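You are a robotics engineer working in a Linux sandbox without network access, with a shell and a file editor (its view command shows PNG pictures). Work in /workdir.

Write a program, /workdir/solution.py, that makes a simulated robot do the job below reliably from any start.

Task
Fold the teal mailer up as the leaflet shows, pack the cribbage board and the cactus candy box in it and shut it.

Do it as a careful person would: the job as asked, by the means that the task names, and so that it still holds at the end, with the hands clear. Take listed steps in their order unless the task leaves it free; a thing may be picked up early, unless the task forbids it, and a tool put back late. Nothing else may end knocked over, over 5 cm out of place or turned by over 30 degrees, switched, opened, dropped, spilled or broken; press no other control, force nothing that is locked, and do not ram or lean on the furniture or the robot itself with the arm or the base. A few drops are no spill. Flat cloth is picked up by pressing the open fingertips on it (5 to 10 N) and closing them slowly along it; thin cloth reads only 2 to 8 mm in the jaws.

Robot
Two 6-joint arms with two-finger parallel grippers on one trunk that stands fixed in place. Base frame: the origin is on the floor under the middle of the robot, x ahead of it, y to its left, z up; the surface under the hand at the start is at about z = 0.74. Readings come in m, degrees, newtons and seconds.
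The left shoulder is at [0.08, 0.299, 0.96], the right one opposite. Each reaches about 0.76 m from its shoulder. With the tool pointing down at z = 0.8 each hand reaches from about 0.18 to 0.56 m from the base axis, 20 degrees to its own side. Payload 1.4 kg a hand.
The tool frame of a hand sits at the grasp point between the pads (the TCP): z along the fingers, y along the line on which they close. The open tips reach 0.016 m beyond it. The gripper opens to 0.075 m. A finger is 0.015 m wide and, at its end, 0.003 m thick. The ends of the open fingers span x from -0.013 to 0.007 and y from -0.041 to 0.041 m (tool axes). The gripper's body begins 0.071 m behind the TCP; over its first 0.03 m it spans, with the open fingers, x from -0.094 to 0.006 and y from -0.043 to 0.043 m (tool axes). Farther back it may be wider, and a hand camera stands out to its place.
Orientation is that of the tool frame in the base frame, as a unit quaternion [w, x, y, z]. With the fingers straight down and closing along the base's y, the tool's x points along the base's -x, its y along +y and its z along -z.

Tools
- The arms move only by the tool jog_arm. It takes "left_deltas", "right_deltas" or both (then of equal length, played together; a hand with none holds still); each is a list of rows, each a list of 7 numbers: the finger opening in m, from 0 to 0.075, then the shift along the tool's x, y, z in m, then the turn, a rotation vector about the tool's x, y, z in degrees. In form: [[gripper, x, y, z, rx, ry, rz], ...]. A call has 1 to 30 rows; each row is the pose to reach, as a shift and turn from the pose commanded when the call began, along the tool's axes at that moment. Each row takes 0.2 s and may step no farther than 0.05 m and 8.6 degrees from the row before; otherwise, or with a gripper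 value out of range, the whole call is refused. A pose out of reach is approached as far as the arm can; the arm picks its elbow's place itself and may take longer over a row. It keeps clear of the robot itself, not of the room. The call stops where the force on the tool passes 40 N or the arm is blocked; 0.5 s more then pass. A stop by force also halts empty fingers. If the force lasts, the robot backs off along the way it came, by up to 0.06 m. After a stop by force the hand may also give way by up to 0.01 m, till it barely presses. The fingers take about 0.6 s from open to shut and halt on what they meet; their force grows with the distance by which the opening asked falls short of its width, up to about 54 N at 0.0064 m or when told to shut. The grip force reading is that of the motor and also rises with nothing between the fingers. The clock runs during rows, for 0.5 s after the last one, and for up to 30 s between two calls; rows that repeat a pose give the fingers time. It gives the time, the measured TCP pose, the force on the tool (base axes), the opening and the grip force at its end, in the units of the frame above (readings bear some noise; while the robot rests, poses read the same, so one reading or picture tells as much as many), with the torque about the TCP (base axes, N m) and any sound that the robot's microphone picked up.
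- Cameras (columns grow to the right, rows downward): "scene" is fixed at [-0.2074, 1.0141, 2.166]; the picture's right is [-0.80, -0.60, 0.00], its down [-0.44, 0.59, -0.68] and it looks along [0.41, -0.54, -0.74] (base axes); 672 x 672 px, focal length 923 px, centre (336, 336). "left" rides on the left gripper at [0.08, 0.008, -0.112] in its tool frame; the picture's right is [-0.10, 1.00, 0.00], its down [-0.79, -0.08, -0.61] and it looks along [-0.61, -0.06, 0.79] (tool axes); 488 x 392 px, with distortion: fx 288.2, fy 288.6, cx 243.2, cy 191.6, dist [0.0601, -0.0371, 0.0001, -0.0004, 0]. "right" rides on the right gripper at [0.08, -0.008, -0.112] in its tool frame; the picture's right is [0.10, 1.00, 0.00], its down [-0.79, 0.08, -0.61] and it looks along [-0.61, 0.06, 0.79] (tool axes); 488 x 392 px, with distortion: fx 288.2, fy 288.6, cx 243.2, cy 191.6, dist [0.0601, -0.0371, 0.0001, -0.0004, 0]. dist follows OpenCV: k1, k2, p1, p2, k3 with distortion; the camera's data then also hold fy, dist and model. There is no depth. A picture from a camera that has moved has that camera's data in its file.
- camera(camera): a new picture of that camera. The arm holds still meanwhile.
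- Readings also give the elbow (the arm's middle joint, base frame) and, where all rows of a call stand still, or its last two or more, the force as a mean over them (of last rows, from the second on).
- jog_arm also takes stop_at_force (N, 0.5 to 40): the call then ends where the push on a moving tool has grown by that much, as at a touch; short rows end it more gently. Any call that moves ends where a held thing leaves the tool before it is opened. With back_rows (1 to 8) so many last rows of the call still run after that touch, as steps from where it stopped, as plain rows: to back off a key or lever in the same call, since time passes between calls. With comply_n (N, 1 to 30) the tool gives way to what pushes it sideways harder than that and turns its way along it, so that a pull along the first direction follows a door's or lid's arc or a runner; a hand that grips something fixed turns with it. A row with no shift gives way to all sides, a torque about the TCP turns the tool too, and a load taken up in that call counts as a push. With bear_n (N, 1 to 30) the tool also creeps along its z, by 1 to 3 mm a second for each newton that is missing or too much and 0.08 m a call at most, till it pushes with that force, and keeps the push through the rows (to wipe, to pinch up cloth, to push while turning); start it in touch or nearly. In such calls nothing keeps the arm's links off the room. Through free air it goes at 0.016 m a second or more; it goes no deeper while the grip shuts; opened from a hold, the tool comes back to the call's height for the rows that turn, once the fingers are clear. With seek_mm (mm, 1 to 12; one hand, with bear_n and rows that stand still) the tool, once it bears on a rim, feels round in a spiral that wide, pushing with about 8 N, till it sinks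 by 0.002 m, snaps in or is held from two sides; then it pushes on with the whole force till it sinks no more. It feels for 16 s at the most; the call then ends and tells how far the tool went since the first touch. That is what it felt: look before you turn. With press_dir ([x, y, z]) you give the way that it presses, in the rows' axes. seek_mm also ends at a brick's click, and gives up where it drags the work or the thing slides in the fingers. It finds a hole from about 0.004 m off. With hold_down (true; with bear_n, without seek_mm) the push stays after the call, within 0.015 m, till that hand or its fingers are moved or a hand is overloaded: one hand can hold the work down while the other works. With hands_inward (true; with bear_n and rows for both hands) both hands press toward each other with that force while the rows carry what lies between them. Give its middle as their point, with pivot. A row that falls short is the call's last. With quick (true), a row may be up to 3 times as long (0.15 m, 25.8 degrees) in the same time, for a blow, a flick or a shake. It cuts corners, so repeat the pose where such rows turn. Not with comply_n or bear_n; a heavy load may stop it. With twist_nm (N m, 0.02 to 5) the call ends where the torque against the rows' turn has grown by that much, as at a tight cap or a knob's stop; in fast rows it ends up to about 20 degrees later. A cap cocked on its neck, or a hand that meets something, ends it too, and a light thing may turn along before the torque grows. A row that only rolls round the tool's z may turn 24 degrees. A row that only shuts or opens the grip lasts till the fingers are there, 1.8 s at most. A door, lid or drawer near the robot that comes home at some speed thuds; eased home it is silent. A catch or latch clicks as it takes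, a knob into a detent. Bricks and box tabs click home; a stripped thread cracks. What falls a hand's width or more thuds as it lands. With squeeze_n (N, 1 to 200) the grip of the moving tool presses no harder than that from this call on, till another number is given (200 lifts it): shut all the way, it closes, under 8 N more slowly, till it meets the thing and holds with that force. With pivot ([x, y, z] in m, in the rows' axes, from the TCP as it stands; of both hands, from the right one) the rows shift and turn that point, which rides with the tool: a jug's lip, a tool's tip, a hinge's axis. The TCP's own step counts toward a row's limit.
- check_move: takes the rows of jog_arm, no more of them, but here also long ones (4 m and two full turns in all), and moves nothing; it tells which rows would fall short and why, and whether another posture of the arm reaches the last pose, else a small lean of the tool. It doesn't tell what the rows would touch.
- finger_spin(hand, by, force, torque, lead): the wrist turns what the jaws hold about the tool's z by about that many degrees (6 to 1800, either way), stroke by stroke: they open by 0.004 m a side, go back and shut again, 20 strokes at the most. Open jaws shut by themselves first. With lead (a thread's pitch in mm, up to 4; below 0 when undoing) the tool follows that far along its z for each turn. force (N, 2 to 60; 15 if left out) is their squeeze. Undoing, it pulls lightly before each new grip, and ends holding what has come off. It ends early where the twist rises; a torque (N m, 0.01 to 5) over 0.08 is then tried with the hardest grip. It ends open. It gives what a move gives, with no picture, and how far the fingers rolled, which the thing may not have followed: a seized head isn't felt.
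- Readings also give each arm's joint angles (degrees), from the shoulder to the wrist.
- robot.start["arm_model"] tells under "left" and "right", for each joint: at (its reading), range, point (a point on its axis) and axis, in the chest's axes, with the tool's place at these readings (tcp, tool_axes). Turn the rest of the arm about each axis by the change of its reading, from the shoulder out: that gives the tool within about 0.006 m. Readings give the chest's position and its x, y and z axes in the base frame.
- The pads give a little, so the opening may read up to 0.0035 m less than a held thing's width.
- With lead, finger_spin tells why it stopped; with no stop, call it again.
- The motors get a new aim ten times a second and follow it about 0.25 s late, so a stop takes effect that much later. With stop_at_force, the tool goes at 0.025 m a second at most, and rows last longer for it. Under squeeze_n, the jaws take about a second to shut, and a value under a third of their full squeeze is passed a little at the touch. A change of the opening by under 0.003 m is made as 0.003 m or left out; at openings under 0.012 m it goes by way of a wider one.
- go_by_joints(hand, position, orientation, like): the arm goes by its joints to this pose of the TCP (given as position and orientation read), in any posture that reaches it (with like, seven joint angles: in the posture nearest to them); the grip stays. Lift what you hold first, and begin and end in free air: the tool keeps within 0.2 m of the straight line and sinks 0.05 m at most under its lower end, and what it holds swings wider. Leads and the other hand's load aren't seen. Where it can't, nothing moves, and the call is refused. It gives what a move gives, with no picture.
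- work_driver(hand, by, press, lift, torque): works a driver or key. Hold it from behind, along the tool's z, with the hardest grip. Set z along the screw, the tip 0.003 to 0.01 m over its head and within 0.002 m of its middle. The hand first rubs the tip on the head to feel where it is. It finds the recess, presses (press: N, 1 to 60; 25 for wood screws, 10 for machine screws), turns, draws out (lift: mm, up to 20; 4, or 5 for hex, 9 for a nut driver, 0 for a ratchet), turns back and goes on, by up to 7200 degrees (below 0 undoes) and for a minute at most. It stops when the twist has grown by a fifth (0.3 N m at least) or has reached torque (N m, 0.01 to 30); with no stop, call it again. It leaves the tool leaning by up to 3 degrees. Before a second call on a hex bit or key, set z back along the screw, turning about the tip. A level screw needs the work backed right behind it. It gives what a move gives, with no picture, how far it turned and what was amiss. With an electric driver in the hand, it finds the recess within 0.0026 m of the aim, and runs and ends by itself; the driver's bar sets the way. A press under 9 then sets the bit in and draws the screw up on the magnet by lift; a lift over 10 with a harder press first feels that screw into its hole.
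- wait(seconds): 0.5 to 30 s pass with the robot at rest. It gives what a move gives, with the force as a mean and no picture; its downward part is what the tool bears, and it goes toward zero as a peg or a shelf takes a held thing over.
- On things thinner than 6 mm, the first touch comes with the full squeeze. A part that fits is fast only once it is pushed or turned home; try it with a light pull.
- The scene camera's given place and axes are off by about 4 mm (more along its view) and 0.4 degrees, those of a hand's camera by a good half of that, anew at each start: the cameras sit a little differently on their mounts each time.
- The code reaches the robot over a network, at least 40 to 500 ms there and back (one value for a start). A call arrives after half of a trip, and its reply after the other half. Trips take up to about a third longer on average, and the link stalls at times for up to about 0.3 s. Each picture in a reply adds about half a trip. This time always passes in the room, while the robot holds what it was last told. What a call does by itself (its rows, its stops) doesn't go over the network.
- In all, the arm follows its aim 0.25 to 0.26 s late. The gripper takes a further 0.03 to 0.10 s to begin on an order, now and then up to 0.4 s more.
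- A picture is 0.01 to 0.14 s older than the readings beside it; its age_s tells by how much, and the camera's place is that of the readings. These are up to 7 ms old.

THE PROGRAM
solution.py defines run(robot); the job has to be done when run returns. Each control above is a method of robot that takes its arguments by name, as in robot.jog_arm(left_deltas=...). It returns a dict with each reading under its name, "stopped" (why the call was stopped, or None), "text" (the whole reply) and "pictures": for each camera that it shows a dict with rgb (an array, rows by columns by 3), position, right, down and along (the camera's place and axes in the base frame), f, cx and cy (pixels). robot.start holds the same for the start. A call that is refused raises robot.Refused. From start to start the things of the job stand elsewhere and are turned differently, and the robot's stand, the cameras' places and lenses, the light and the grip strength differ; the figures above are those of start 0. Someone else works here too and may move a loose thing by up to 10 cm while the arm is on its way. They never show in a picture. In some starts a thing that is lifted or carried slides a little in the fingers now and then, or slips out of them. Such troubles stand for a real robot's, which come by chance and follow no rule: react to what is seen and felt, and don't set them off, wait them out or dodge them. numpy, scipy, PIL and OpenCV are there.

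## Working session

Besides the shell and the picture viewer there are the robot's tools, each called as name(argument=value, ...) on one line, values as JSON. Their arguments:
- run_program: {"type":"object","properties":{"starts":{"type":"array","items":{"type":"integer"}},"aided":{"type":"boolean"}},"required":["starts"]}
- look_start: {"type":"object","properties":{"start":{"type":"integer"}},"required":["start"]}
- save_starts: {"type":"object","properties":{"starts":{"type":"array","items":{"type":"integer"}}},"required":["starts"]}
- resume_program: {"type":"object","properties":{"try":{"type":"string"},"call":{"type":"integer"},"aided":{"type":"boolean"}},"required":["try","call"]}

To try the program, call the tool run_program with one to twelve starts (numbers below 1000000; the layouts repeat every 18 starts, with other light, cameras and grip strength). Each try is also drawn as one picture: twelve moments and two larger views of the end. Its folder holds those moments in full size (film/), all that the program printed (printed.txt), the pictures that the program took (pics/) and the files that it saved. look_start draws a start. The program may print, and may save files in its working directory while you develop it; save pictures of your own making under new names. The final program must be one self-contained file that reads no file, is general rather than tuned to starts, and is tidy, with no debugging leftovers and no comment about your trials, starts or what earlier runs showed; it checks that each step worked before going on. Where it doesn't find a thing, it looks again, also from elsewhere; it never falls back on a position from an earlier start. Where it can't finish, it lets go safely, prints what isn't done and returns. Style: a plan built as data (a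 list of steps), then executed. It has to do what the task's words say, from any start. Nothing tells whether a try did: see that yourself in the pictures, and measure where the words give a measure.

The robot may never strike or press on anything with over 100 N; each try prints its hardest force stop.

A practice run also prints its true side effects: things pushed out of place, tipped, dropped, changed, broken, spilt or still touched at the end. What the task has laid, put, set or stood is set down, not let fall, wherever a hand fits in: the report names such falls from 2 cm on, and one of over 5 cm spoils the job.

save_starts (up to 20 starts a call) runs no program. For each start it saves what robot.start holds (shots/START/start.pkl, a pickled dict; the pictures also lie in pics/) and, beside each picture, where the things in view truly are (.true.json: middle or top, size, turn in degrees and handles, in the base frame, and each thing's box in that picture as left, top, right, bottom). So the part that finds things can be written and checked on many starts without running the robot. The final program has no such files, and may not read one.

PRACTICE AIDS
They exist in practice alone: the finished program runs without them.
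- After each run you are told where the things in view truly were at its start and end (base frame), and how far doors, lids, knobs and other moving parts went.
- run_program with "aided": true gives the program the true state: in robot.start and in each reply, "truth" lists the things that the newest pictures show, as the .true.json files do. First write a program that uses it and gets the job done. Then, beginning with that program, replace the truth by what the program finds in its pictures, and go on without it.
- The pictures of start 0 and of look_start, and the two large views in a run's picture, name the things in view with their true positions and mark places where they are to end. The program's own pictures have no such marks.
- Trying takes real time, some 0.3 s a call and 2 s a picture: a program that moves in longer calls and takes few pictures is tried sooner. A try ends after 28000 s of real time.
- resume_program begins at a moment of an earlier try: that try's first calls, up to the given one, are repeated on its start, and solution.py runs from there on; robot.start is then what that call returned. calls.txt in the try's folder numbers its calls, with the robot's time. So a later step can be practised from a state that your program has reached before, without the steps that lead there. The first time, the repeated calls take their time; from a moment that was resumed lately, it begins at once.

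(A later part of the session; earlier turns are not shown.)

```bash
cd /workdir; ls; wc -l src/p*.py; ./sm 138
```

```text
ck
ck2
dev
dev_old
lg
pics
runs
shots
sm
solution.py
src
start0
   316 src/p1.py
   335 src/p2.py
   597 src/p3.py
   993 src/p4.py
   114 src/p5.py
  2355 total
138_start100 t=1158 real=903 cpu=136 fmai0 pcba17 [!30 a move was stopped: stopped in row 7 (left hand): the held thing left ] [r!39 the cribbage board is not in the hand] +54 sbip76 b101 +101 +120 lfw139 +174 +201 +223 +245 rfw267 mfwsu289 rbw316 mbwsu359 fRbe386 fRfe425 rRsw451 b513 pRt542 <click551> fLbe567 fLfe618 rLsw644 <click685> pLt698 pcb735 +766 fLw797 fRw834 btf885 sl925 E967
138_start103 t=1372 real=1048 cpu=132 fmai0 pcba17 [!26 a move was stopped: stopped in row 1 (left hand): the force on the too] +41 +66 sbip88 +111 lfw130 +165 +187 +214 +236 sbip263 lfw284 +314 +336 [!344 a move was stopped: stopped in row 2 (left hand): the force on the too] +359 +391 rfw413 mfwsu435 rbw462 mbwsu505 fRbe532 fRfe571 rRsw597 +680 <click720> pRt729 fLbe752 fLfe803 rLsw829 <click880> pLt889 b915 pcb928 +959 fLw990 fRw1027 btf1078 sl1118 E1158
138_start104 t=1135 real=890 cpu=132 fmai0 b3 b17 pcba17 [!26 the left hand cannot reach] +32 [!86 the cribbage board is not where it seemed to be] [r!95 the cribbage board is not in the hand] +106 +122 +144 sbip166 +189 lfw208 +243 +270 +292 +316 [!324 a move was stopped: stopped in row 1 (left hand): the force on the too] +339 rfw367 mfwsu389 rbw416 mbwsu459 fRbe486 fRfe525 rRsw551 b613 <click623> pRt634 fLbe657 fLfe708 rLsw734 b767 <click781> pLt790 pcb827 +858 fLw889 fRw926 btf977 sl1017 E1057
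138_start114 t=1226 real=965 cpu=132 fmai0 pcba17 +39 sbip61 lfw84 +119 +141 +165 +187 rfw209 mfwsu231 rbw258 mbwsu301 fRbe328 fRfe367 rRsw393 b455 +480 pRt523 <click532> fLbe548 fLfe599 rLsw625 <click674> pLt685 pcb722 +753 fLw784 fRw821 btf872 sl912 E952
138_start115 t=1359 real=988 cpu=118 fmai0 pcba17 +39 sbip61 lfw84 sbip119 lfw140 +175 +197 +219 rfw241 mfwsu263 rbw290 mbwsu333 fRbe360 fRfe399 rRsw425 b487 pRt508 <click517> fLbe533 fLfe584 rLsw610 b643 <click655> pLt668 pcb705 +736 fLw767 fRw804 btf855 sl895 E935
138_start116 t=1569 real=1321 cpu=295 fmai0 pcba17 +39 sbip61 +84 lfw103 +138 +165 +187 +209 rfw231 mfwsu253 rbw280 +323 [!336 the right hand has missed the front wall] b355 b355 b355 [r!355 the mailer does not look as it should] b366 b366 b366 [r!366 the mailer does not look as it should] b377 b377 b377 [r!377 the mailer does not look as it should] +377 b382 [!392 the right hand has missed the front wall] b411 b411 b411 [r!411 the mailer does not look as it should] b422 b422 b422 [r!422 the mailer does not look as it should] b433 b433 b433 [r!433 the mailer does not look as it should] +433 b438 [!448 the right hand has missed the front wall] b467 b467 b467 [r!467 the mailer does not look as it should] b478 b478 b478 [r!478 the mailer does not look as it should] +489 b507 b509 b510 b512 mbwsu536 fRbe565 fRfe604 rRsw630 b635 {LEAFLET [3 1 0] between 491 and 646} [!669 a move was stopped: stopped in row 4 (right hand): the arm was blocked] {LEAFLET [3 0 0] between 646 and 681} +688 pRt757 rRsw775 pRt820 <click829> fLbe845 {LEAFLET [9 1 0] between 688 and 859} fLfe896 rLsw922 <click959> pLt980 pcb1017 +1048 fLw1079 fRw1116 btf1167 sl1207 E1249
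```

```bash
cd /workdir; cat src/p5.py
```

```text
# ------------------------------------------------------------------------------------------------------------- the plan

Step = namedtuple('Step', 'name action test tries', defaults=[5])


def stands(crease, angle, slack=0):
    """The test that a crease has got to an angle and has since not sunk below it by more than `slack`."""
    def test(job):
        if job.angles[crease] >= angle:
            job.done.add((crease, angle))
        return (crease, angle) in job.done and job.angles[crease] >= angle - slack

    return test


def item_step(words, name, action, test):
    return Step(words.format(name), lambda job: action(job, job.items[name]), lambda job: test(job, job.items[name]), 8)


def side_step(words, side, action, test):
    return Step(words, lambda job: action(job, side), lambda job: test(job, side), 6)


def side_steps(side, name):
    def ear(wall):
        folded = stands(f'{name} {wall} ear', 76, 8)
        return Step(f'fold the {name} {wall} ear in', lambda job: fold_ear(job, side, wall),
                    lambda job: is_rolled(job, side) or folded(job))

    return [ear('back'), ear('front'), side_step(f'roll the {name} side wall over', side, roll_side, is_rolled),
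            side_step(f'work the {name} tab into its slot', side, seat_tab, is_seated),
            side_step(f'press the {name} tab home', side, press_tab, is_pressed)]


ITEMS = 'cribbage board', 'candy box'
PLAN = [
    Step('find the mailer and the items', survey, lambda job: 'survey' in job.done, 2),
    *(item_step('put the {} aside', name, put_aside, is_aside) for name in ITEMS),
    Step('slide the blank into place', slide_blank, is_in_place, 16),
    Step('lift the front wall', pinch_front_wall, stands('front', 40), 30),
    Step('raise the front wall', raise_front_wall, stands('front', 52)),
    Step('make the front wall stay up', set_front_wall, stands('front', 72, 14)),
    Step('raise the back wall', raise_back_wall, stands('back', 38)),
    Step('make the back wall stay up', set_back_wall, stands('back', 70, 14)),
    *side_steps(1, 'right'),
    *side_steps(-1, 'left'),
    *(item_step('pack the {}', name, pack, lambda job, item: item.packed) for name in ITEMS),
    Step("fold the lid's left wing in", lambda job: fold_wing(job, -1), stands('left wing', 80)),
    Step("fold the lid's right wing in", lambda job: fold_wing(job, 1), stands('right wing', 80)),
    Step('bend the tuck flap', crease_flap, stands('flap', 45)),
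    Step('shut the lid', shut_lid, stands('lid', 84)),
]


def clear_hands(job):
    """Sets down what the hands hold, lets go of the mailer and takes the hands away."""
    for hand in sorted(job.hands.values(), key=lambda hand: bool(hand.grip)):
        hand.go(hand.at(), force=NO_FORCE, torque=NO_FORCE, base=ROOM, learn=False)
        if hand.load:
            item, grasp = hand.load
            check_held(hand, item)
            hand.travel(shift(35 * Z) @ grasp, base=item.pose)
            set_down(hand, item.pose)
        elif hand.grip:
            let_go(hand)
        elif hand.at()[2, 3] < TABLE + 150:
            hand.go(gap=max(hand.gap, min(hand.opening + 25, 75) * (hand.opening > 1)), hold=2)
            hand.go(drawn_back(hand.goal(), 70), speed=15)
    for hand in job.hands.values():
        rest(hand)


def recover(job):
    """Clears the hands and finds out how the mailer is now."""
    clear_hands(job)
    job.estimate.move_box(10, 5)
    unsure = [crease for crease in CREASES if crease in job.estimate.unsure and crease not in job.estimate.fixed]
    job.inspect((job.left, job.right, None),
                *({crease: (later if k else first, 14) for k, crease in enumerate(unsure)}
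                  for first in (0, 30, 60, 90) for later in (0, 45, 90)[:len(unsure) + 1]))


def work(job):
    """Always does the first step whose result is missing. Returns the steps that are left when one keeps failing."""
    tries = dict.fromkeys(PLAN, 0)
    while step := next((step for step in PLAN if not step.test(job)), None):
        if tries[step] == step.tries:
            break
        tries[step] += 1
        print(step.name)
        job.estimate.unsure = ()
        try:
            step.action(job)
        except Trouble as trouble:
            print(f'  {trouble}')
            attempt(recover, job)
    return PLAN[PLAN.index(step):] if step else []


def attempt(action, job):
    for _ in range(3):
        try:
            return action(job)
        except Trouble as trouble:
            print(f'  {trouble}')


def run(robot):
    job = Job(robot)
    left = work(job)
    attempt(clear_hands, job)
    print('not done: ' + '; '.join(step.name for step in left) if left else 'the mailer is packed and shut')
```

```bash
cd /workdir; cat src/p4.py | sed -n 1,520p
```

```text
# --------------------------------------------------------------------------------------------------- finding the things

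NO_FORCE = np.zeros(3)
ASIDE = 335


def rest(hand):
    hand.travel(rest_pose(hand), base=ROOM)


def outlooks(hand):
    """Poses from which a hand's camera sees its half of the table."""
    return [put((x, -310 * hand.side, TABLE + 190), aim(-camera * hand.side, lean))
            for x, camera, lean in ((330, 110, 0), (430, 180, -20), (290, 180, 0), (330, 250, 0), (330, 65, 0))]


def look_around(job, search, hands):
    """Takes pictures from more and more places until `search` finds in them what it seeks."""
    views = []
    for stops in zip(*map(outlooks, hands)):
        for hand, pose in zip(hands, stops):
            hand.travel(pose, base=ROOM)
        views += [job.view(hand) for hand in (*hands, None)]
        if search(views):
            return True
    return False


def survey(job):
    """Finds the mailer, the table's edges, the leaflet's stand and the items."""
    first = [job.view(hand) for hand in (None, job.left, job.right)]
    job.find_mailer(first, anywhere=True)

    def search(views):
        if len(views) < 6 or not (job.take_in(*views) or job.find_mailer(views, anywhere=True)):
            return False
        views = first + views
        cameras = [job.estimate.camera(view) for view in views]
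        job.room.measure(views, cameras)
        for view, camera in zip(views, cameras):
            view.table = job.room.table_in(view, camera)
        return all([job.find_item(item, views) for item in job.items.values()])

    if look_around(job, search, (job.left, job.right)):
        job.done.add('survey')


def seek(job, item):
    """Finds an item that is no longer where it was."""
    hands = job.hands[item.side], job.hands[-item.side]
    if not job.find_item(item, [job.view(hand) for hand in (*hands, None)]):
        if not look_around(job, lambda views: job.find_item(item, views), hands):
            raise Trouble(f'the {item.name} is not to be seen')


# ----------------------------------------------------------------------------------------------------- moving the items

UPRIGHT = (0, 0), (-8, 0), (8, 0)
SLANTED = *UPRIGHT, (0, -8), (0, 8), (0, -14), (0, 14), (-16, 0), (16, 0), (-24, 0), (24, 0), (33, 0), (42, 0)


def best_grasp(job, item, leans):
    """The strain and the pose, in the item's frame, of the best way to take it across its width."""
    hand, results = job.hands[item.side], []
    for heading in (0, 180):
        for along, across in leans:
            point = max(along - 20, 0), 0, 3 + abs(along) / 8 + abs(across) / 2
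            pose = lying(0, 0, heading, 0) @ put(point, aim(0, along, across))
            stages = [[(hand, drawn_back(pose, back), NO_FORCE)] for back in (0, 40, 85)]
            results.append((job.strain(item.pose, stages) + (along / 60) ** 2 + (across / 25) ** 2, pose))
    return min(results, key=lambda result: result[0])


def approach(job, item, choose):
    """Brings a hand near the pose that `choose` gives in the item's frame and makes sure that the item is there."""
    for _ in range(4):
        hand, pose, before = job.hands[item.side], choose(), item.pose
        hand.travel(drawn_back(pose, 85), 75, before)
        if not job.find_item(item, [job.view(hand)], item.floor):
            seek(job, item)
        elif (apart(before, item.pose) < (25, 15)).all():
            return hand, pose
    raise Trouble(f'the {item.name} is not where it seemed to be')


def check_held(hand, item):
    if abs(hand.opening - item.size[1]) > 5:
        hand.load = None
        hand.go(gap=item.size[1] + 9)
        hand.go(drawn_back(hand.goal(), 70))
        seek(hand.job, item)
        raise Trouble(f'the {item.name} is not in the hand')


def pick_up(job, item, choose):
    """Takes an item; returns the hand and its pose in the item's frame."""
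    hand, grasp = approach(job, item, choose)
    hand.go([drawn_back(grasp, 45), drawn_back(grasp, 25)], base=item.pose)
    hand.go(grasp, base=item.pose, speed=10, learn=False)
    hand.go(gap=item.size[1] - 10, hold=4)
    check_held(hand, item)
    hand.load = item, grasp
    hand.go(shift(35 * Z) @ grasp, base=item.pose, speed=15)
    check_held(hand, item)
    return hand, grasp


def set_down(hand, pose):
    """Lowers the item in the hand to that pose in the room and lets go."""
    item, grasp = hand.load
    hand.go(shift(12 * Z) @ pose @ grasp, base=ROOM, speed=20)
    check_held(hand, item)
    hand.go(shift(-2 * Z) @ pose @ grasp, base=ROOM, speed=5, learn=False)
    hand.go(gap=item.size[1] + 9, hold=3)
    item.place, item.floor, hand.load = place_of(pose), pose[2, 3], None
    hand.go(drawn_back(pose @ grasp, 85), base=ROOM)


def pull_in(job, item):
    """Draws an item that lies too far off to be grasped nearer, with a fingertip on its top."""
    def choose():
        hand = job.hands[item.side]
        inward = unit(apply(inv(item.pose), hand.arm.points[0]) * (1, 1, 0))
        spot = np.r_[np.clip(inward[:2] * (150, 8), (-35, -8), (35, 8)), item.size[2]]
        camera = np.degrees(np.arctan2(inward[1], inward[0]))
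        aims = [aim(camera + way, *lean * inward[:2]) for lean in (30, 38, 45, 52, 57) for way in (-90, 90)]
        return min((touch(spot, each, -Z) for each in aims),
                   key=lambda pose: job.strain(item.pose, [[(hand, pose, -6 * Z)]]) + .3 * pose[2, 2])

    hand, pose = approach(job, item, choose)
    pose = item.pose @ pose
    way = unit((np.array([380, -430 * hand.side, 0]) - pose[:3, 3]) * (1, 1, 0))
    hand.contact = np.zeros(3)
    hand.go(shift(15 * Z) @ pose, 0, base=ROOM, hold=3)
    hand.go(pose, force=-6 * Z, base=ROOM, speed=5)
    hand.go([pose, shift(150 * way) @ pose], force=3 * way - 6 * Z, base=ROOM, speed=12)
    hand.go(force=-3 * Z, base=ROOM, hold=0)
    hand.go(shift(60 * Z) @ hand.at(), force=NO_FORCE, base=ROOM)
    item.place[:2] += 150 * way[:2]
    seek(job, item)


def parking_place(job, item, hand, grasp):
    """A free place beside the room that the mailer needs, where a hand can set an item down with that grasp."""
    room, rim = job.room, block(*np.outer(item.size[:2] + (0, 40), (-.5, 0, .5)), [0])
    blank = apply(job.box, mailer_edges(job.angles))
    others = [other for other in job.items.values() if other is not item]

    def crowding(place):
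        points = apply(lying(*place), rim)
        margins = [points[:, 0].min() - room.front, room.left - points[:, 1].max(), points[:, 1].min() - room.right,
                   abs(points[:, 1]).min() - ASIDE + 20, room.stand_distance(points).min() - 60,
                   cdist(points, blank).min(), *(other.distance(points).min() for other in others)]
        return shortfall(np.array(margins) / 25) + norm((place - (340, -410 * hand.side, 0)) / (400, 400, 200)) ** 2

    def cost(option):
        place, pose = option
        stages = [[(hand, drawn_back(grasp, back), NO_FORCE)] for back in (0, 85)]
        return crowding(place) + job.strain(pose, stages) + apart(pose, item.pose)[1] / 1000

    places = sorted(block(range(300, 490, 30), -hand.side * np.arange(370, 520, 20), (0, -30, 30)), key=crowding)
    return min(((place, lying(*place + heading * Z)) for place in places[:30] for heading in (0, 180)), key=cost)[1]


def is_aside(job, item):
    if item.packed or (item.name, 'aside') in job.done:
        return True
    if abs(apply(item.pose, item.shape[0])[:, 1]).min() > ASIDE and best_grasp(job, item, UPRIGHT)[0] < .6:
        job.done.add((item.name, 'aside'))
    return (item.name, 'aside') in job.done


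def put_aside(job, item):
    if best_grasp(job, item, SLANTED)[0] > .7:
        return pull_in(job, item)
    hand, grasp = pick_up(job, item, lambda: best_grasp(job, item, SLANTED)[1])
    target = parking_place(job, item, hand, grasp)
    hand.travel(shift(35 * Z) @ grasp, base=target)
    set_down(hand, target)
    if not job.find_item(item, [job.view(hand)]):
        seek(job, item)


def pack(job, item):
    """Lays an item in the middle of the mailer, on what is in it already."""
    hand = job.hands[item.side]
    release(job, [[(hand, put((0, 0, z), hand.aim(180, 0, -9)), NO_FORCE)] for z in (10, 90)])
    if best_grasp(job, item, UPRIGHT)[0] > 1:
        return put_aside(job, item)
    floor = CARD + sum(other.size[2] for other in job.items.values() if other.packed)
    hand, grasp = pick_up(job, item, lambda: best_grasp(job, item, UPRIGHT)[1])
    tilt = frame(turn(X, 9), (0, 3, floor + item.size[1] / 2 * np.sin(rad(9))))
    inside = min((tilt @ lying(0, 0, heading, 0) for heading in (0, 180)),
                 key=lambda pose: -hand.side * (pose @ grasp)[0, 0])
    hand.travel(shift((hand.side * 205, -35, 35 - floor)) @ inside @ grasp)
    hand.go([shift((hand.side * x, -35, z - floor)) @ inside @ grasp for x, z in ((195, 85), (160, 100))])
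    check_held(hand, item)
    hand.look()
    hand.go(shift((0, -13, 90 - floor)) @ inside @ grasp)
    set_down(hand, job.box @ inside)
    job.estimate.move_box(4, 2)
    view = job.view(hand)
    job.take_in(view)
    hand.go(shift((hand.side * 150, -35, 20)) @ hand.goal())
    rest(hand)
    if not job.find_item(item, [view], TABLE + floor):
        seek(job, item)


# ---------------------------------------------------------------------------------------------------- sliding the blank

def sliding_way(job, goal):
    """Places through which the mailer can slide to `goal` without meeting the stand or the items."""
    start, edges, stride = place_of(job.box), mailer_edges(job.angles), (15, 15, 5)
    loose = [item for item in job.items.values() if not item.packed]
    goal = np.r_[goal[:2], start[2] + wrap(goal[2] - start[2])]

    def way(via):
        there, on = (np.linspace(a, b, 2 + int((abs(b - a) / stride).max())) for a, b in ((start, via), (via, goal)))
        return np.r_[there, on[1:]]

    def cost(places):
        points = np.array([apply(lying(*place), edges) for place in places])
        gaps = [job.room.stand_distance(points) - 20, *(item.distance(points) for item in loose)]
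        astray = places[:, 0] - np.clip(places[:, 0], min(start[0], goal[0]) - 20, max(start[0], 460))
        crowding = sum(shortfall(1 + (gap.min(1) - min(gap[-1].min(), 20)) / 20) for gap in gaps)
        return norm(np.diff(places, axis=0) / stride, axis=1).sum() + 20 * crowding + astray @ astray / 200

    detours = job.random.normal(0, (50, 50, abs(goal[2] - start[2]) / 2), (80, 3)) * np.linspace(0, 1.5, 80)[:, None]
    return min(map(way, (start + goal) / 2 + detours), key=cost)


def sliding_lean(hand, points):
    """A hand that slides the blank leans toward its shoulder, the more the farther it reaches."""
    inward = (hand.arm.points[0] - points)[..., :2]
    return unit(inward) * np.clip((norm(inward, axis=-1, keepdims=True) - 420) / 4, 0, 30)


def sliding_spots(job, way):
    """The spots of the blank on which the two hands can press for most of the way, and that part of the way."""
    grid = block(range(-195, 200, 26), range(-39, 260, 26), [CARD])
    spots = grid[np.min([outside(panel, grid) for name, panel in PANELS.items() if 'front' not in name], 0) < -12]
    tracks = np.array([apply(lying(*place), spots) for place in way])
    free = (tracks[..., 0] > job.room.front + 25) & (job.room.stand_distance(tracks) > 110)
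    reaches = [norm((tracks - hand.arm.points[0])[..., :2], axis=2) for hand in (job.left, job.right)]
    nearest = [282 + job.room.berth - 2.8 * sliding_lean(hand, tracks)[..., 0] for hand in (job.left, job.right)]
    left, right = (free & (reach > 220) & (reach < 540) & (tracks[..., 0] > x) for reach, x in zip(reaches, nearest))
    fits = left[:, :, None] & right[:, None] & (tracks[:, :, None, 1] - tracks[:, None, :, 1] > 190)
    counts = np.cumprod(fits, 0).sum(0)
    balance = np.minimum(cdist(spots, spots), 280) - norm(spots[:, None] + spots - 80 * Y, axis=2) / 2
    stretch = np.add.outer(*(np.maximum(reach[0] - 420, 0) for reach in reaches))
    pair = np.unravel_index((counts + (balance - stretch) / 300).argmax(), counts.shape)
    if counts[pair] < 2:
        raise Trouble('the blank is out of reach')
    return dict(zip((job.left, job.right), spots[list(pair)])), way[:counts[pair]]


def slide_blank(job):
    """Slides the blank with two fingertips toward the place where its front wall is lifted."""
    spots, way = sliding_spots(job, sliding_way(job, pinch_place(job)))

    def at(hand, place, height=0):
        point = apply(lying(*place), spots[hand] + height * Z)
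        return put(point, aim(180 + 10 * hand.side, *sliding_lean(hand, point)))

    def pushes(hand):
        steps = np.diff([at(hand, place)[:3, 3] for place in way], axis=0)
        return np.r_[steps[:1], steps] / np.maximum(norm(np.r_[steps[:1], steps], axis=1), 3)[:, None] * 3.6 - 6 * Z

    for hand in spots:
        if hand.gap:
            rest(hand)
    for hand in spots:
        hand.contact = np.zeros(3)
        hand.travel(at(hand, way[0], 50), 0, ROOM)
    for hand in spots:
        hand.look(needed=True)
    way = way + np.outer(np.linspace(1, 0, len(way)), (place_of(job.box) - way[0] + 180) % 360 - 180)
    job.send(*(hand.plan(at(hand, way[0], 5), base=ROOM) for hand in spots))
    job.send(*(hand.plan(at(hand, way[0]), force=-6 * Z, base=ROOM, speed=5) for hand in spots))
    spots = {hand: np.r_[hand.point()[:2], CARD] for hand in spots}
    job.send(*(hand.plan([at(hand, place) for place in way], force=pushes(hand), base=ROOM, rows=2) for hand in spots))
    job.send(*(hand.plan(hand.at(), force=-6 * Z, base=ROOM, hold=0) for hand in spots))
    was, now = (np.array(points)[:, :2] @ (1, 1j) for points in
                (list(spots.values()), [hand.at()[:3, 3] for hand in spots]))
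    spin = unit(np.diff(now) / np.diff(was))[0]
    middle = now.mean() - spin * was.mean()
    job.estimate.move_box(10, 4, (middle.real, middle.imag, np.angle(spin, deg=True)))
    job.send(*(hand.plan(shift(70 * Z) @ hand.at(), force=NO_FORCE, base=ROOM) for hand in spots))
    job.inspect((job.left, job.right, None), {})


# --------------------------------------------------------------------------------------------------- holding the mailer

class Grip(namedtuple('Grip', 'crease x height lean camera')):
    """A way to hold the mailer, by a wall or its ear, with the fingers on its faces."""

    def at(self, angle):
        """The hand's pose when the wall stands at that angle."""
        way = 1 if self.crease == 'back' else -1
        hinge = frame(turn(X, way * (angle - 90)), (0, way * HALF_WIDTH, CARD / 2))
        return hinge @ put((self.x, 0, self.height), aim(self.camera, self.lean))


def wall_grip(side, x, height, lean):
    return Grip('front', side * x, height, side * lean, 90 - 90 * side)


def ear_grip(side):
    return Grip('back', side * 109, 37, side * 30, 90 + 90 * side)


def take_hold(hand, grip):
    """The fingertips come down along the wall as it stands; the hand may be steeper, and then lifts it a little."""
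    job = hand.job

    def angle():
        return np.clip(job.angles[grip.crease] + 6 * (grip.crease == 'back'), 58, 90)

    def astride_wall(back):
        return frame(grip.at(angle())[:3, :3], apply(grip.at(job.angles[grip.crease]), -back * Z))

    hand.contact = np.zeros(3)
    hand.travel(astride_wall(65), 30)
    hand.look(needed=True)
    hand.go(astride_wall(50))
    hand.go([astride_wall(10), grip.at(angle())], speed=20)
    hand.go(grip.at(angle()))
    hand.go(gap=0, hold=3)
    hand.grip, hand.bend = grip, angle()
    hand.contact = apply(inv(grip.at(90)), (np.clip(grip.x, -40, 40), grip.at(90)[1, 3], 0))
    if not 1 < hand.opening < 4.5:
        raise Trouble(f'the {hand.name} hand has missed the {grip.crease} wall')


def bent(hand, angle):
    """The pose in which a hand has the wall that it holds at that angle."""
    return hand.grip.at(angle) @ inv(hand.grip.at(hand.bend)) @ hand.goal()


def carry(hand, place):
    """Slides the mailer to a place by the wall in the hand, which ends upright."""
    job, way = hand.job, sliding_way(hand.job, place)
    hand.go(force=-1.5 * Z, hold=0)
    hand.go([lying(*stop, job.box[2, 3]) @ bent(hand, angle)
             for stop, angle in zip(way, np.linspace(hand.bend, 90, len(way)))][1:], base=ROOM, speed=15, rate=5)
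    hand.bend = 90
    job.estimate.move_box(6, 3, place)
    if hand.grip.crease not in job.estimate.fixed:
        job.estimate.expect(hand.grip.crease, 90, 4)
    hand.look()


def let_go(hand):
    job, crease = hand.job, hand.grip.crease
    if hand.force.any():
        hand.go(force=NO_FORCE, hold=0)
    hand.go(gap=30, hold=2)
    hand.grip = None
    hand.go(drawn_back(hand.goal(), 70))
    job.estimate.move_box(3, 1.5)
    if crease not in job.estimate.fixed:
        job.estimate.expect(crease, 80, 8)


def grip_stages(hand, grip):
    return [[(hand, grip.at(90), -5 * Z)], [(hand, drawn_back(grip.at(80), 65), NO_FORCE)]]


def fetch(job):
    """Takes the front wall in the way that is easiest where the mailer now stands."""
    options = [(hand, wall_grip(hand.side, x, 42, lean))
               for hand in job.hands.values() for x in (40, -30) for lean in (35, 18, 0)]
    hand, grip = min(options, key=lambda option: job.strain(job.box, grip_stages(*option)))
    rest(hand.other)
    take_hold(hand, grip)


def release(job, stages, usual=(350, 20, -90)):
    """Leaves the mailer standing free at a place that suits those stages."""
    if not (job.left.grip or job.right.grip) and job.angles['lid'] < 30 and job.strain(job.box, stages) > .8:
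        fetch(job)
    for hand in job.hands.values():
        if hand.grip:
            carry(hand, job.best_place(usual, [[(hand, hand.goal(), NO_FORCE)], *stages], [(0, -HALF_WIDTH)]))
            let_go(hand)
            hand.look()
            rest(hand)


def station(holder, grip, usual, keys, supports=()):
    """Has one hand hold the mailer down at a place that suits the other hand's key poses and forces."""
    job, held = holder.job, (holder, grip.at(90), -5 * Z)
    if holder.grip != grip:
        release(job, grip_stages(holder, grip), usual)
        take_hold(holder, grip)
    stages = [[held, (holder.other, *key)] for key in keys]
    carry(holder, job.best_place(usual, stages, [(0, -HALF_WIDTH), *supports]))
    holder.go(force=-5 * Z, hold=0)


def tilted(pose, degrees):
    """A pose that rides with the mailer when that is tipped about the left or right edge of its base."""
    edge, tip = np.sign(degrees) * HALF_LENGTH * X, turn(Y, degrees)
    return frame(tip, edge - tip @ edge) @ pose


def pushing(angles, name, x, y, orientation, force):
    """The pose and the force with which the shut fingertips push on a spot of a panel's outer face."""
    normal = panel_frame(angles, name)[:3, 2]
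    return touch(on_panel(angles, name, x, y), orientation, normal), force * normal


def lifting(angles, name, edge, inward, reach, orientation, force):
    """The same for fingers that lie under a panel's edge, their tips `reach` beyond it."""
    axes, along = panel_frame(angles, name)[:3, :3], orientation[:, 2]
    point = on_panel(angles, name, *edge) + reach * (along if along @ axes[:, 2] < 0 else axes @ inward)
    return touch(point, orientation, axes[:, 2]), force * axes[:, 2]


def follow(hand, keys, gap=None, **options):
    """Moves a hand through key poses, each with its force."""
    hand.go([pose for pose, _ in keys], gap, [force for _, force in keys], **options)


def outcomes(crease, expected, doubt, others):
    return [{crease: (expected, doubt)}, *({crease: (angle, 10)} for angle in others)]


# -------------------------------------------------------------------------------------------------- front and back wall

PINCH_X = -25


def heel(gap):
    """The outer face of the finger that stands on the base."""
    return (gap / 2 + 3) * Y


def on_heel(y, roll, gap, height=CARD, lean=0):
    return put((PINCH_X, y, height), aim(180, lean, roll), heel(gap))


def pinch_place(job):
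    stages = [[(job.left, on_heel(-40, roll, 60), -19 * Z)] for roll in (-22, 0, 40)]
    return job.best_place((378, 60, -66), stages, [(PINCH_X, -RIM - 8)])


def is_in_place(job):
    angle = job.angles['front']
    return angle > 45 or (apart(job.box, lying(*pinch_place(job))) < ((18, 6) if angle < 5 else (45, 12))).all()


def roll_up(hand, y, rolls, gaps, lean):
    """Rolls the hand about the finger on the base while the jaws close, so that the other finger lifts the wall."""
    hand.contact = heel(gaps[0])
    for part in np.linspace(0, 1, 7)[1:].reshape(3, 2):
        widths = np.interp(part, (0, 1), gaps)
        hand.go([on_heel(y - 4 * t, np.interp(t, (0, 1), rolls), width + 2, lean=lean * t)
                 for t, width in zip(part, widths)], widths, torque=-400 * X, rate=2.5)
    y = hand.point(heel(gaps[1] + 2))[1]
    hand.go(on_heel(y, rolls[1] - 22, gaps[1] + 2), force=-8 * Z, torque=NO_FORCE, hold=0)
    hand.go(on_heel(y + 2, rolls[1] - 22, 75), 75, hold=2)
    hand.go(on_heel(y + 4, 0, 75, CARD + 8), force=NO_FORCE)


def stand_on_base(hand, behind, force):
    y = behind + 3 - HALF_WIDTH
    hand.contact = heel(75)
    hand.go(on_heel(y, -1, 75, CARD + 4), 75)
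    hand.go(on_heel(y, -1, 75), force=-force * Z, speed=5, hold=0)
    return y


def over_front_wall(job):
    """Brings the left hand over the front wall, unless it is there."""
    hand, above = job.left, on_heel(-37, -1, 75, 30)
    if (apart(hand.goal(), above) > (35, 10)).any():
        if job.right.point()[0] < 200:
            rest(job.right)
        hand.travel(shift(30 * Z) @ above, 75)
        hand.look(needed=True)
        hand.go(above)
        hand.look(needed=True)
    return hand


def pinch_flat_wall(hand):
    """One finger pushes against the flat wall's edge, while the other stands on the base."""
    def at_edge(y, z):
        return put((PINCH_X, y - RIM, z), aim(180, 0, -4), hand.contact)

    hand.contact = -37.5 * Y
    hand.go(at_edge(-6, 5), 75)
    hand.look()
    hand.go(at_edge(-6, -1), force=-2 * Z, speed=5, hold=0)
    hand.go(at_edge(9, -1), force=(0, 2, -2), speed=5)
    y, hand.contact = hand.point(heel(75))[1], 28 * Y
    hand.go(on_heel(y, -2.3, 75), force=-19 * Z, hold=0)
    hand.go(force=(0, 5, -19), hold=0)
    hand.go(on_heel(y, -2.3, 75), 69, hold=2)
    roll_up(hand, y - 2, (-2.3, 28), (69, 61), 0)
    hand.job.estimate.move_box(0, 0, place_of(hand.job.box @ shift(6 * Y)))


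def pinch_front_wall(job):
    """Lifts the front wall by its edge. Each stroke leaves it higher; after one that slips, the next is firmer."""
    hand = over_front_wall(job)
    angle, push = job.angles['front'], 6 if job.firmly else 3
    if angle < (11 if job.firmly else 5):
        pinch_flat_wall(hand)
    else:
        y, gap = stand_on_base(hand, 8 + push, 18), WALL * np.cos(rad(angle)) + 6
        hand.go(force=(0, push, -18), hold=0)
        hand.go(on_heel(y - 1, -1, gap + 2), gap, hold=3)
        roll_up(hand, y - 2, (0, 40), (gap, gap - 11), -8)
    job.estimate.move_box(4, 2)
    job.inspect((hand, job.right), {'front': (angle + 11, 9)})
```

```bash
cd /workdir; W=170 ./lg 138_start116 258 400
```

```text
258 take_hold |l[-46 -86 58] e[-4 0 -2] F[0 0 0] g30.0/0 
260 take_hold |l[-26 -62 20] e[4 0 2] F[0 0 1] g30.0/0 
262 take_hold |l[-26 -61 19] e[4 0 0] F[-2 0 1] g30.0/0 
264 take_hold |l[-26 -61 19] e[4 0 1] F[-1 -1 0] g2.1/58 
  place [354 88 -64] usual (375, 60, -68) strain 0.00
266 carry |l[-26 -50 0] e[4 0 0] F[1 -1 3] g2.1/57 
268 carry |l[-30 -113 0] e[4 6 0] F[-1 0 1] g2.1/58 M[362 90 -63 0] fr=88
269 LOOK l 67/77 l[1 -4 0] box[357 93 -63] err[-5 3 0] fr=90
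271 overbend |l[-28 -52 11] e[1 3 7] F[1 0 5] g2.1/58 M[359 90 -64 4] fr=140 ba=4 lfe=-6 rfe=-6
274 overbend |l[-26 -55 1] e[3 0 1] F[0 1 1] g2.1/57 M[356 89 -64 0] fr=85 ba=0 lfe=-1 rfe=-1
276 let_go |l[-27 -55 1] e[2 1 1] F[1 -1 0] g30.0/0 
278 let_go |l[-46 -61 71] e[0 0 4] F[0 0 0] g30.0/0 
280 LOOK lr 278/296 l[1 1 0] r[5 8 0] box[355 92 -64] err[-1 3 0] fr=85 rfe=-3
  inspect fr85>85 278/296 | fr60>84 272/346
== raise the back wall | call 280 t=276 real=172 cpu=22 chk=22 | box[355 92 -64] err[-1 3 0] fr=85 rfe=-3
  free strain 0.00
282 raise_back_wall |l[-188 214 71] e[0 0 -2] F[0 -1 0] 
284 take_hold |r[31 -59 89] e[1 1 1] F[1 -1 -1] g30.0/0 
285 LOOK r 70/79 r[2 3 0] box[354 92 -64] err[-2 3 0] fr=85 rfe=-3
287 take_hold |r[31 -59 70] e[1 -1 -3] F[0 0 0] g30.0/0 
289 take_hold |r[30 -54 24] e[0 0 1] F[0 0 1] g30.0/0 
291 take_hold |r[30 -54 24] e[0 0 0] F[0 0 1] g30.0/0 
293 take_hold |r[29 -53 24] e[-1 1 0] F[0 0 2] g2.1/58 
  place [364 92 -67] usual (375, 60, -68) strain 0.00
295 carry |r[29 -51 0] e[-1 1 0] F[0 -1 5] g2.1/58 
297 carry |r[27 -48 0] e[-4 -4 0] F[0 -1 0] g2.1/58 fr=91
298 LOOK r 53/54 r[2 6 1] box[357 92 -66] err[-1 1 0] fr=90 rfe=-3
299 LOOK l 70/71 l[2 2 1] box[356 92 -66] err[-2 1 0] fr=90 rfe=-3
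301 raise_back_wall |r[38 -47 15] e[4 -2 4] F[-1 0 4] g2.1/58 |l[-106 227 32] e[2 0 0] F[-1 -2 1] M[364 81 -66 8] ro=3 rt=5
303 raise_back_wall |l[-46 228 8] e[0 1 1] F[1 0 1] 
305 raise_back_wall |r[37 -46 1] e[5 -1 -1] F[1 -1 1] g2.1/58 M[368 81 -68 4] fr=94 rt=1
307 raise_back_wall |r[33 -39 6] e[3 -6 -8] F[-1 2 1] g30.0/0 fr=84
309 raise_back_wall |r[33 -40 4] e[3 -7 1] F[0 -1 2] g30.0/0 
311 raise_back_wall |r[32 -43 -1] e[2 -10 -4] F[1 0 21] g30.0/1 ba=3
313 raise_back_wall |l[-56 56 55] e[1 7 -1] F[-1 5 0] M[363 79 -67 22] ba=55 lo=3 rbe=3
316 raise_back_wall |l[-149 136 79] e[1 1 -1] F[0 -2 -1] M[367 81 -67 0] ba=29
318 raise_back_wall |r[34 -52 84] e[1 1 0] F[0 0 -1] g40.2/0 M[341 68 -69 28] fr=78
321 LOOK rls 323/603 l[-12 29 -2] r[-8 32 0] box[332 68 -68] err[-9 0 1] fr=85(78) ba=0(28) rfe=-3
  inspect ba52>52 154/605 | ba0>-13 81/623 | ba25>0 336/610
323 rest |r[348 -185 190] e[-4 0 0] F[0 1 0] g40.2/0 
== raise the back wall | call 323 t=339 real=213 cpu=31 chk=27 | box[332 68 -68] err[-8 2 0] fr=85(77) ba=0(28) rfe=-3
  free strain 0.00
325 raise_back_wall |l[-188 214 70] e[0 0 -3] F[-1 1 -1] 
327 take_hold |r[30 -56 91] e[1 3 3] F[0 0 -2] g30.0/0 
328 LOOK r 56/82 r[-2 1 0] box[331 66 -68] err[-9 0 0] fr=85(77) ba=0(28) rfe=-3
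330 take_hold |r[31 -58 73] e[1 0 0] F[0 0 0] g30.0/0 
332 take_hold |r[31 -55 22] e[1 -1 -1] F[1 0 1] g30.0/0 M[345 68 -67 28] 
334 take_hold |r[32 -56 21] e[2 -2 -3] F[0 0 0] g30.0/0 
336 take_hold |r[31 -55 20] e[1 -1 -3] F[1 -1 -1] 
TROUBLE the right hand has missed the front wall
#   the right hand has missed the front wall
338 clear_hands |l[-186 218 71] e[0 1 0] F[0 0 0] 
340 clear_hands |l[-186 218 71] e[0 1 0] F[1 0 -1] 
342 clear_hands |l[-243 200 105] e[0 0 -1] F[0 1 -1] 
344 clear_hands |r[31 -53 -3] e[0 0 0] F[1 0 -1] 
346 let_go |r[31 -53 -3] e[0 0 0] F[0 -1 1] g30.0/0 
348 let_go |r[31 -56 69] e[0 3 2] F[0 -1 0] g30.0/0 
350 rest |l[-243 55 188] e[-2 1 -2] F[1 1 1] 
352 rest |r[331 -181 167] e[-1 0 1] F[0 2 0] g30.0/0 
355 LOOK lrs BAD 255/584 l[0 0 0] r[0 0 0] box[331 66 -68] err[-15 -2 -1] fr=80 ba=0(28) rfe=-3
355 LOOK lrs BAD 255/583 l[0 0 0] r[0 0 0] box[367 75 -61] err[21 7 6] fr=80 ba=0(28) rfe=-3
355 LOOK lrs BAD 255/583 l[0 0 0] r[0 0 0] box[371 80 -58] err[25 12 9] fr=80 ba=0(28) rfe=-3
  inspect  255/584 |  255/584 |  255/584 |  255/584
#   the mailer does not look as it should
357 clear_hands |l[-243 55 187] e[-1 0 0] F[-1 0 0] 
359 clear_hands |r[330 -183 167] e[-1 -1 0] F[1 0 -1] g30.0/0 
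361 rest |l[-241 54 190] e[0 0 0] F[-1 1 0] 
363 rest |r[332 -183 164] e[-1 -2 -2] F[-2 -1 0] g30.0/0 
366 LOOK lrs BAD 252/585 l[0 0 0] r[0 0 0] box[331 66 -68] err[-15 -2 -1] fr=80 ba=0(28) rfe=-3
366 LOOK lrs BAD 252/587 l[0 0 0] r[0 0 0] box[371 79 -58] err[25 11 9] fr=80 ba=0(28) rfe=-3
366 LOOK lrs BAD 252/587 l[0 0 0] r[0 0 0] box[372 80 -58] err[26 12 9] fr=80 ba=0(28) rfe=-3
  inspect  252/585 |  252/585 |  252/585 |  252/585
#   the mailer does not look as it should
368 clear_hands |l[-240 54 191] e[1 1 1] F[0 0 0] 
370 clear_hands |r[332 -183 163] e[0 -1 -1] F[0 0 0] g30.0/0 
372 rest |l[-239 55 191] e[2 1 1] F[1 1 -1] 
374 rest |r[334 -182 166] e[1 -1 0] F[0 0 0] g30.0/0 
377 LOOK lrs BAD 251/586 l[0 0 0] r[0 0 0] box[331 66 -68] err[-15 -2 -1] fr=80 ba=0(28) rfe=-3
377 LOOK lrs BAD 251/586 l[0 0 0] r[0 0 0] box[374 79 -59] err[28 11 8] fr=80 ba=0(28) rfe=-3
377 LOOK lrs BAD 251/586 l[0 0 0] r[0 0 0] box[373 80 -58] err[27 12 9] fr=80 ba=0(28) rfe=-3
  inspect  251/586 |  251/586 |  251/586 |  251/586
#   the mailer does not look as it should
== raise the back wall | call 377 t=409 real=282 cpu=73 chk=35 | box[331 66 -68] err[-15 -2 -1] fr=80 ba=0(28) rfe=-3
  free strain 0.00
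379 raise_back_wall |l[-187 213 71] e[1 -1 -1] F[0 -1 1] 
381 take_hold |r[29 -67 87] e[-1 0 0] F[1 -1 0] g30.0/0 
382 LOOK r BAD 55/113 r[0 0 0] box[331 66 -68] err[-15 -2 -1] fr=80 ba=0(28) rfe=-3
384 LOOK rls 295/556 l[-3 15 1] r[9 24 0] box[339 67 -67] err[-7 -1 0] fr=80 ba=0(28) rfe=-3
386 take_hold |r[29 -65 72] e[-1 -1 0] F[0 -1 0] g30.0/0 
388 take_hold |r[29 -54 23] e[-1 1 0] F[0 0 1] g30.0/0 M[351 70 -66 28] 
390 take_hold |r[30 -55 22] e[0 0 -1] F[-1 0 -1] g30.0/0 
392 take_hold |r[30 -55 22] e[0 0 -1] F[0 0 0] 
TROUBLE the right hand has missed the front wall
#   the right hand has missed the front wall
394 clear_hands |l[-187 207 71] e[0 0 0] F[-1 1 1] 
396 clear_hands |l[-187 207 71] e[0 0 0] F[0 0 0] 
398 clear_hands |l[-245 192 107] e[0 3 0] F[0 0 -1] 
400 clear_hands |r[30 -51 -1] e[0 0 0] F[-1 0 1] 
```

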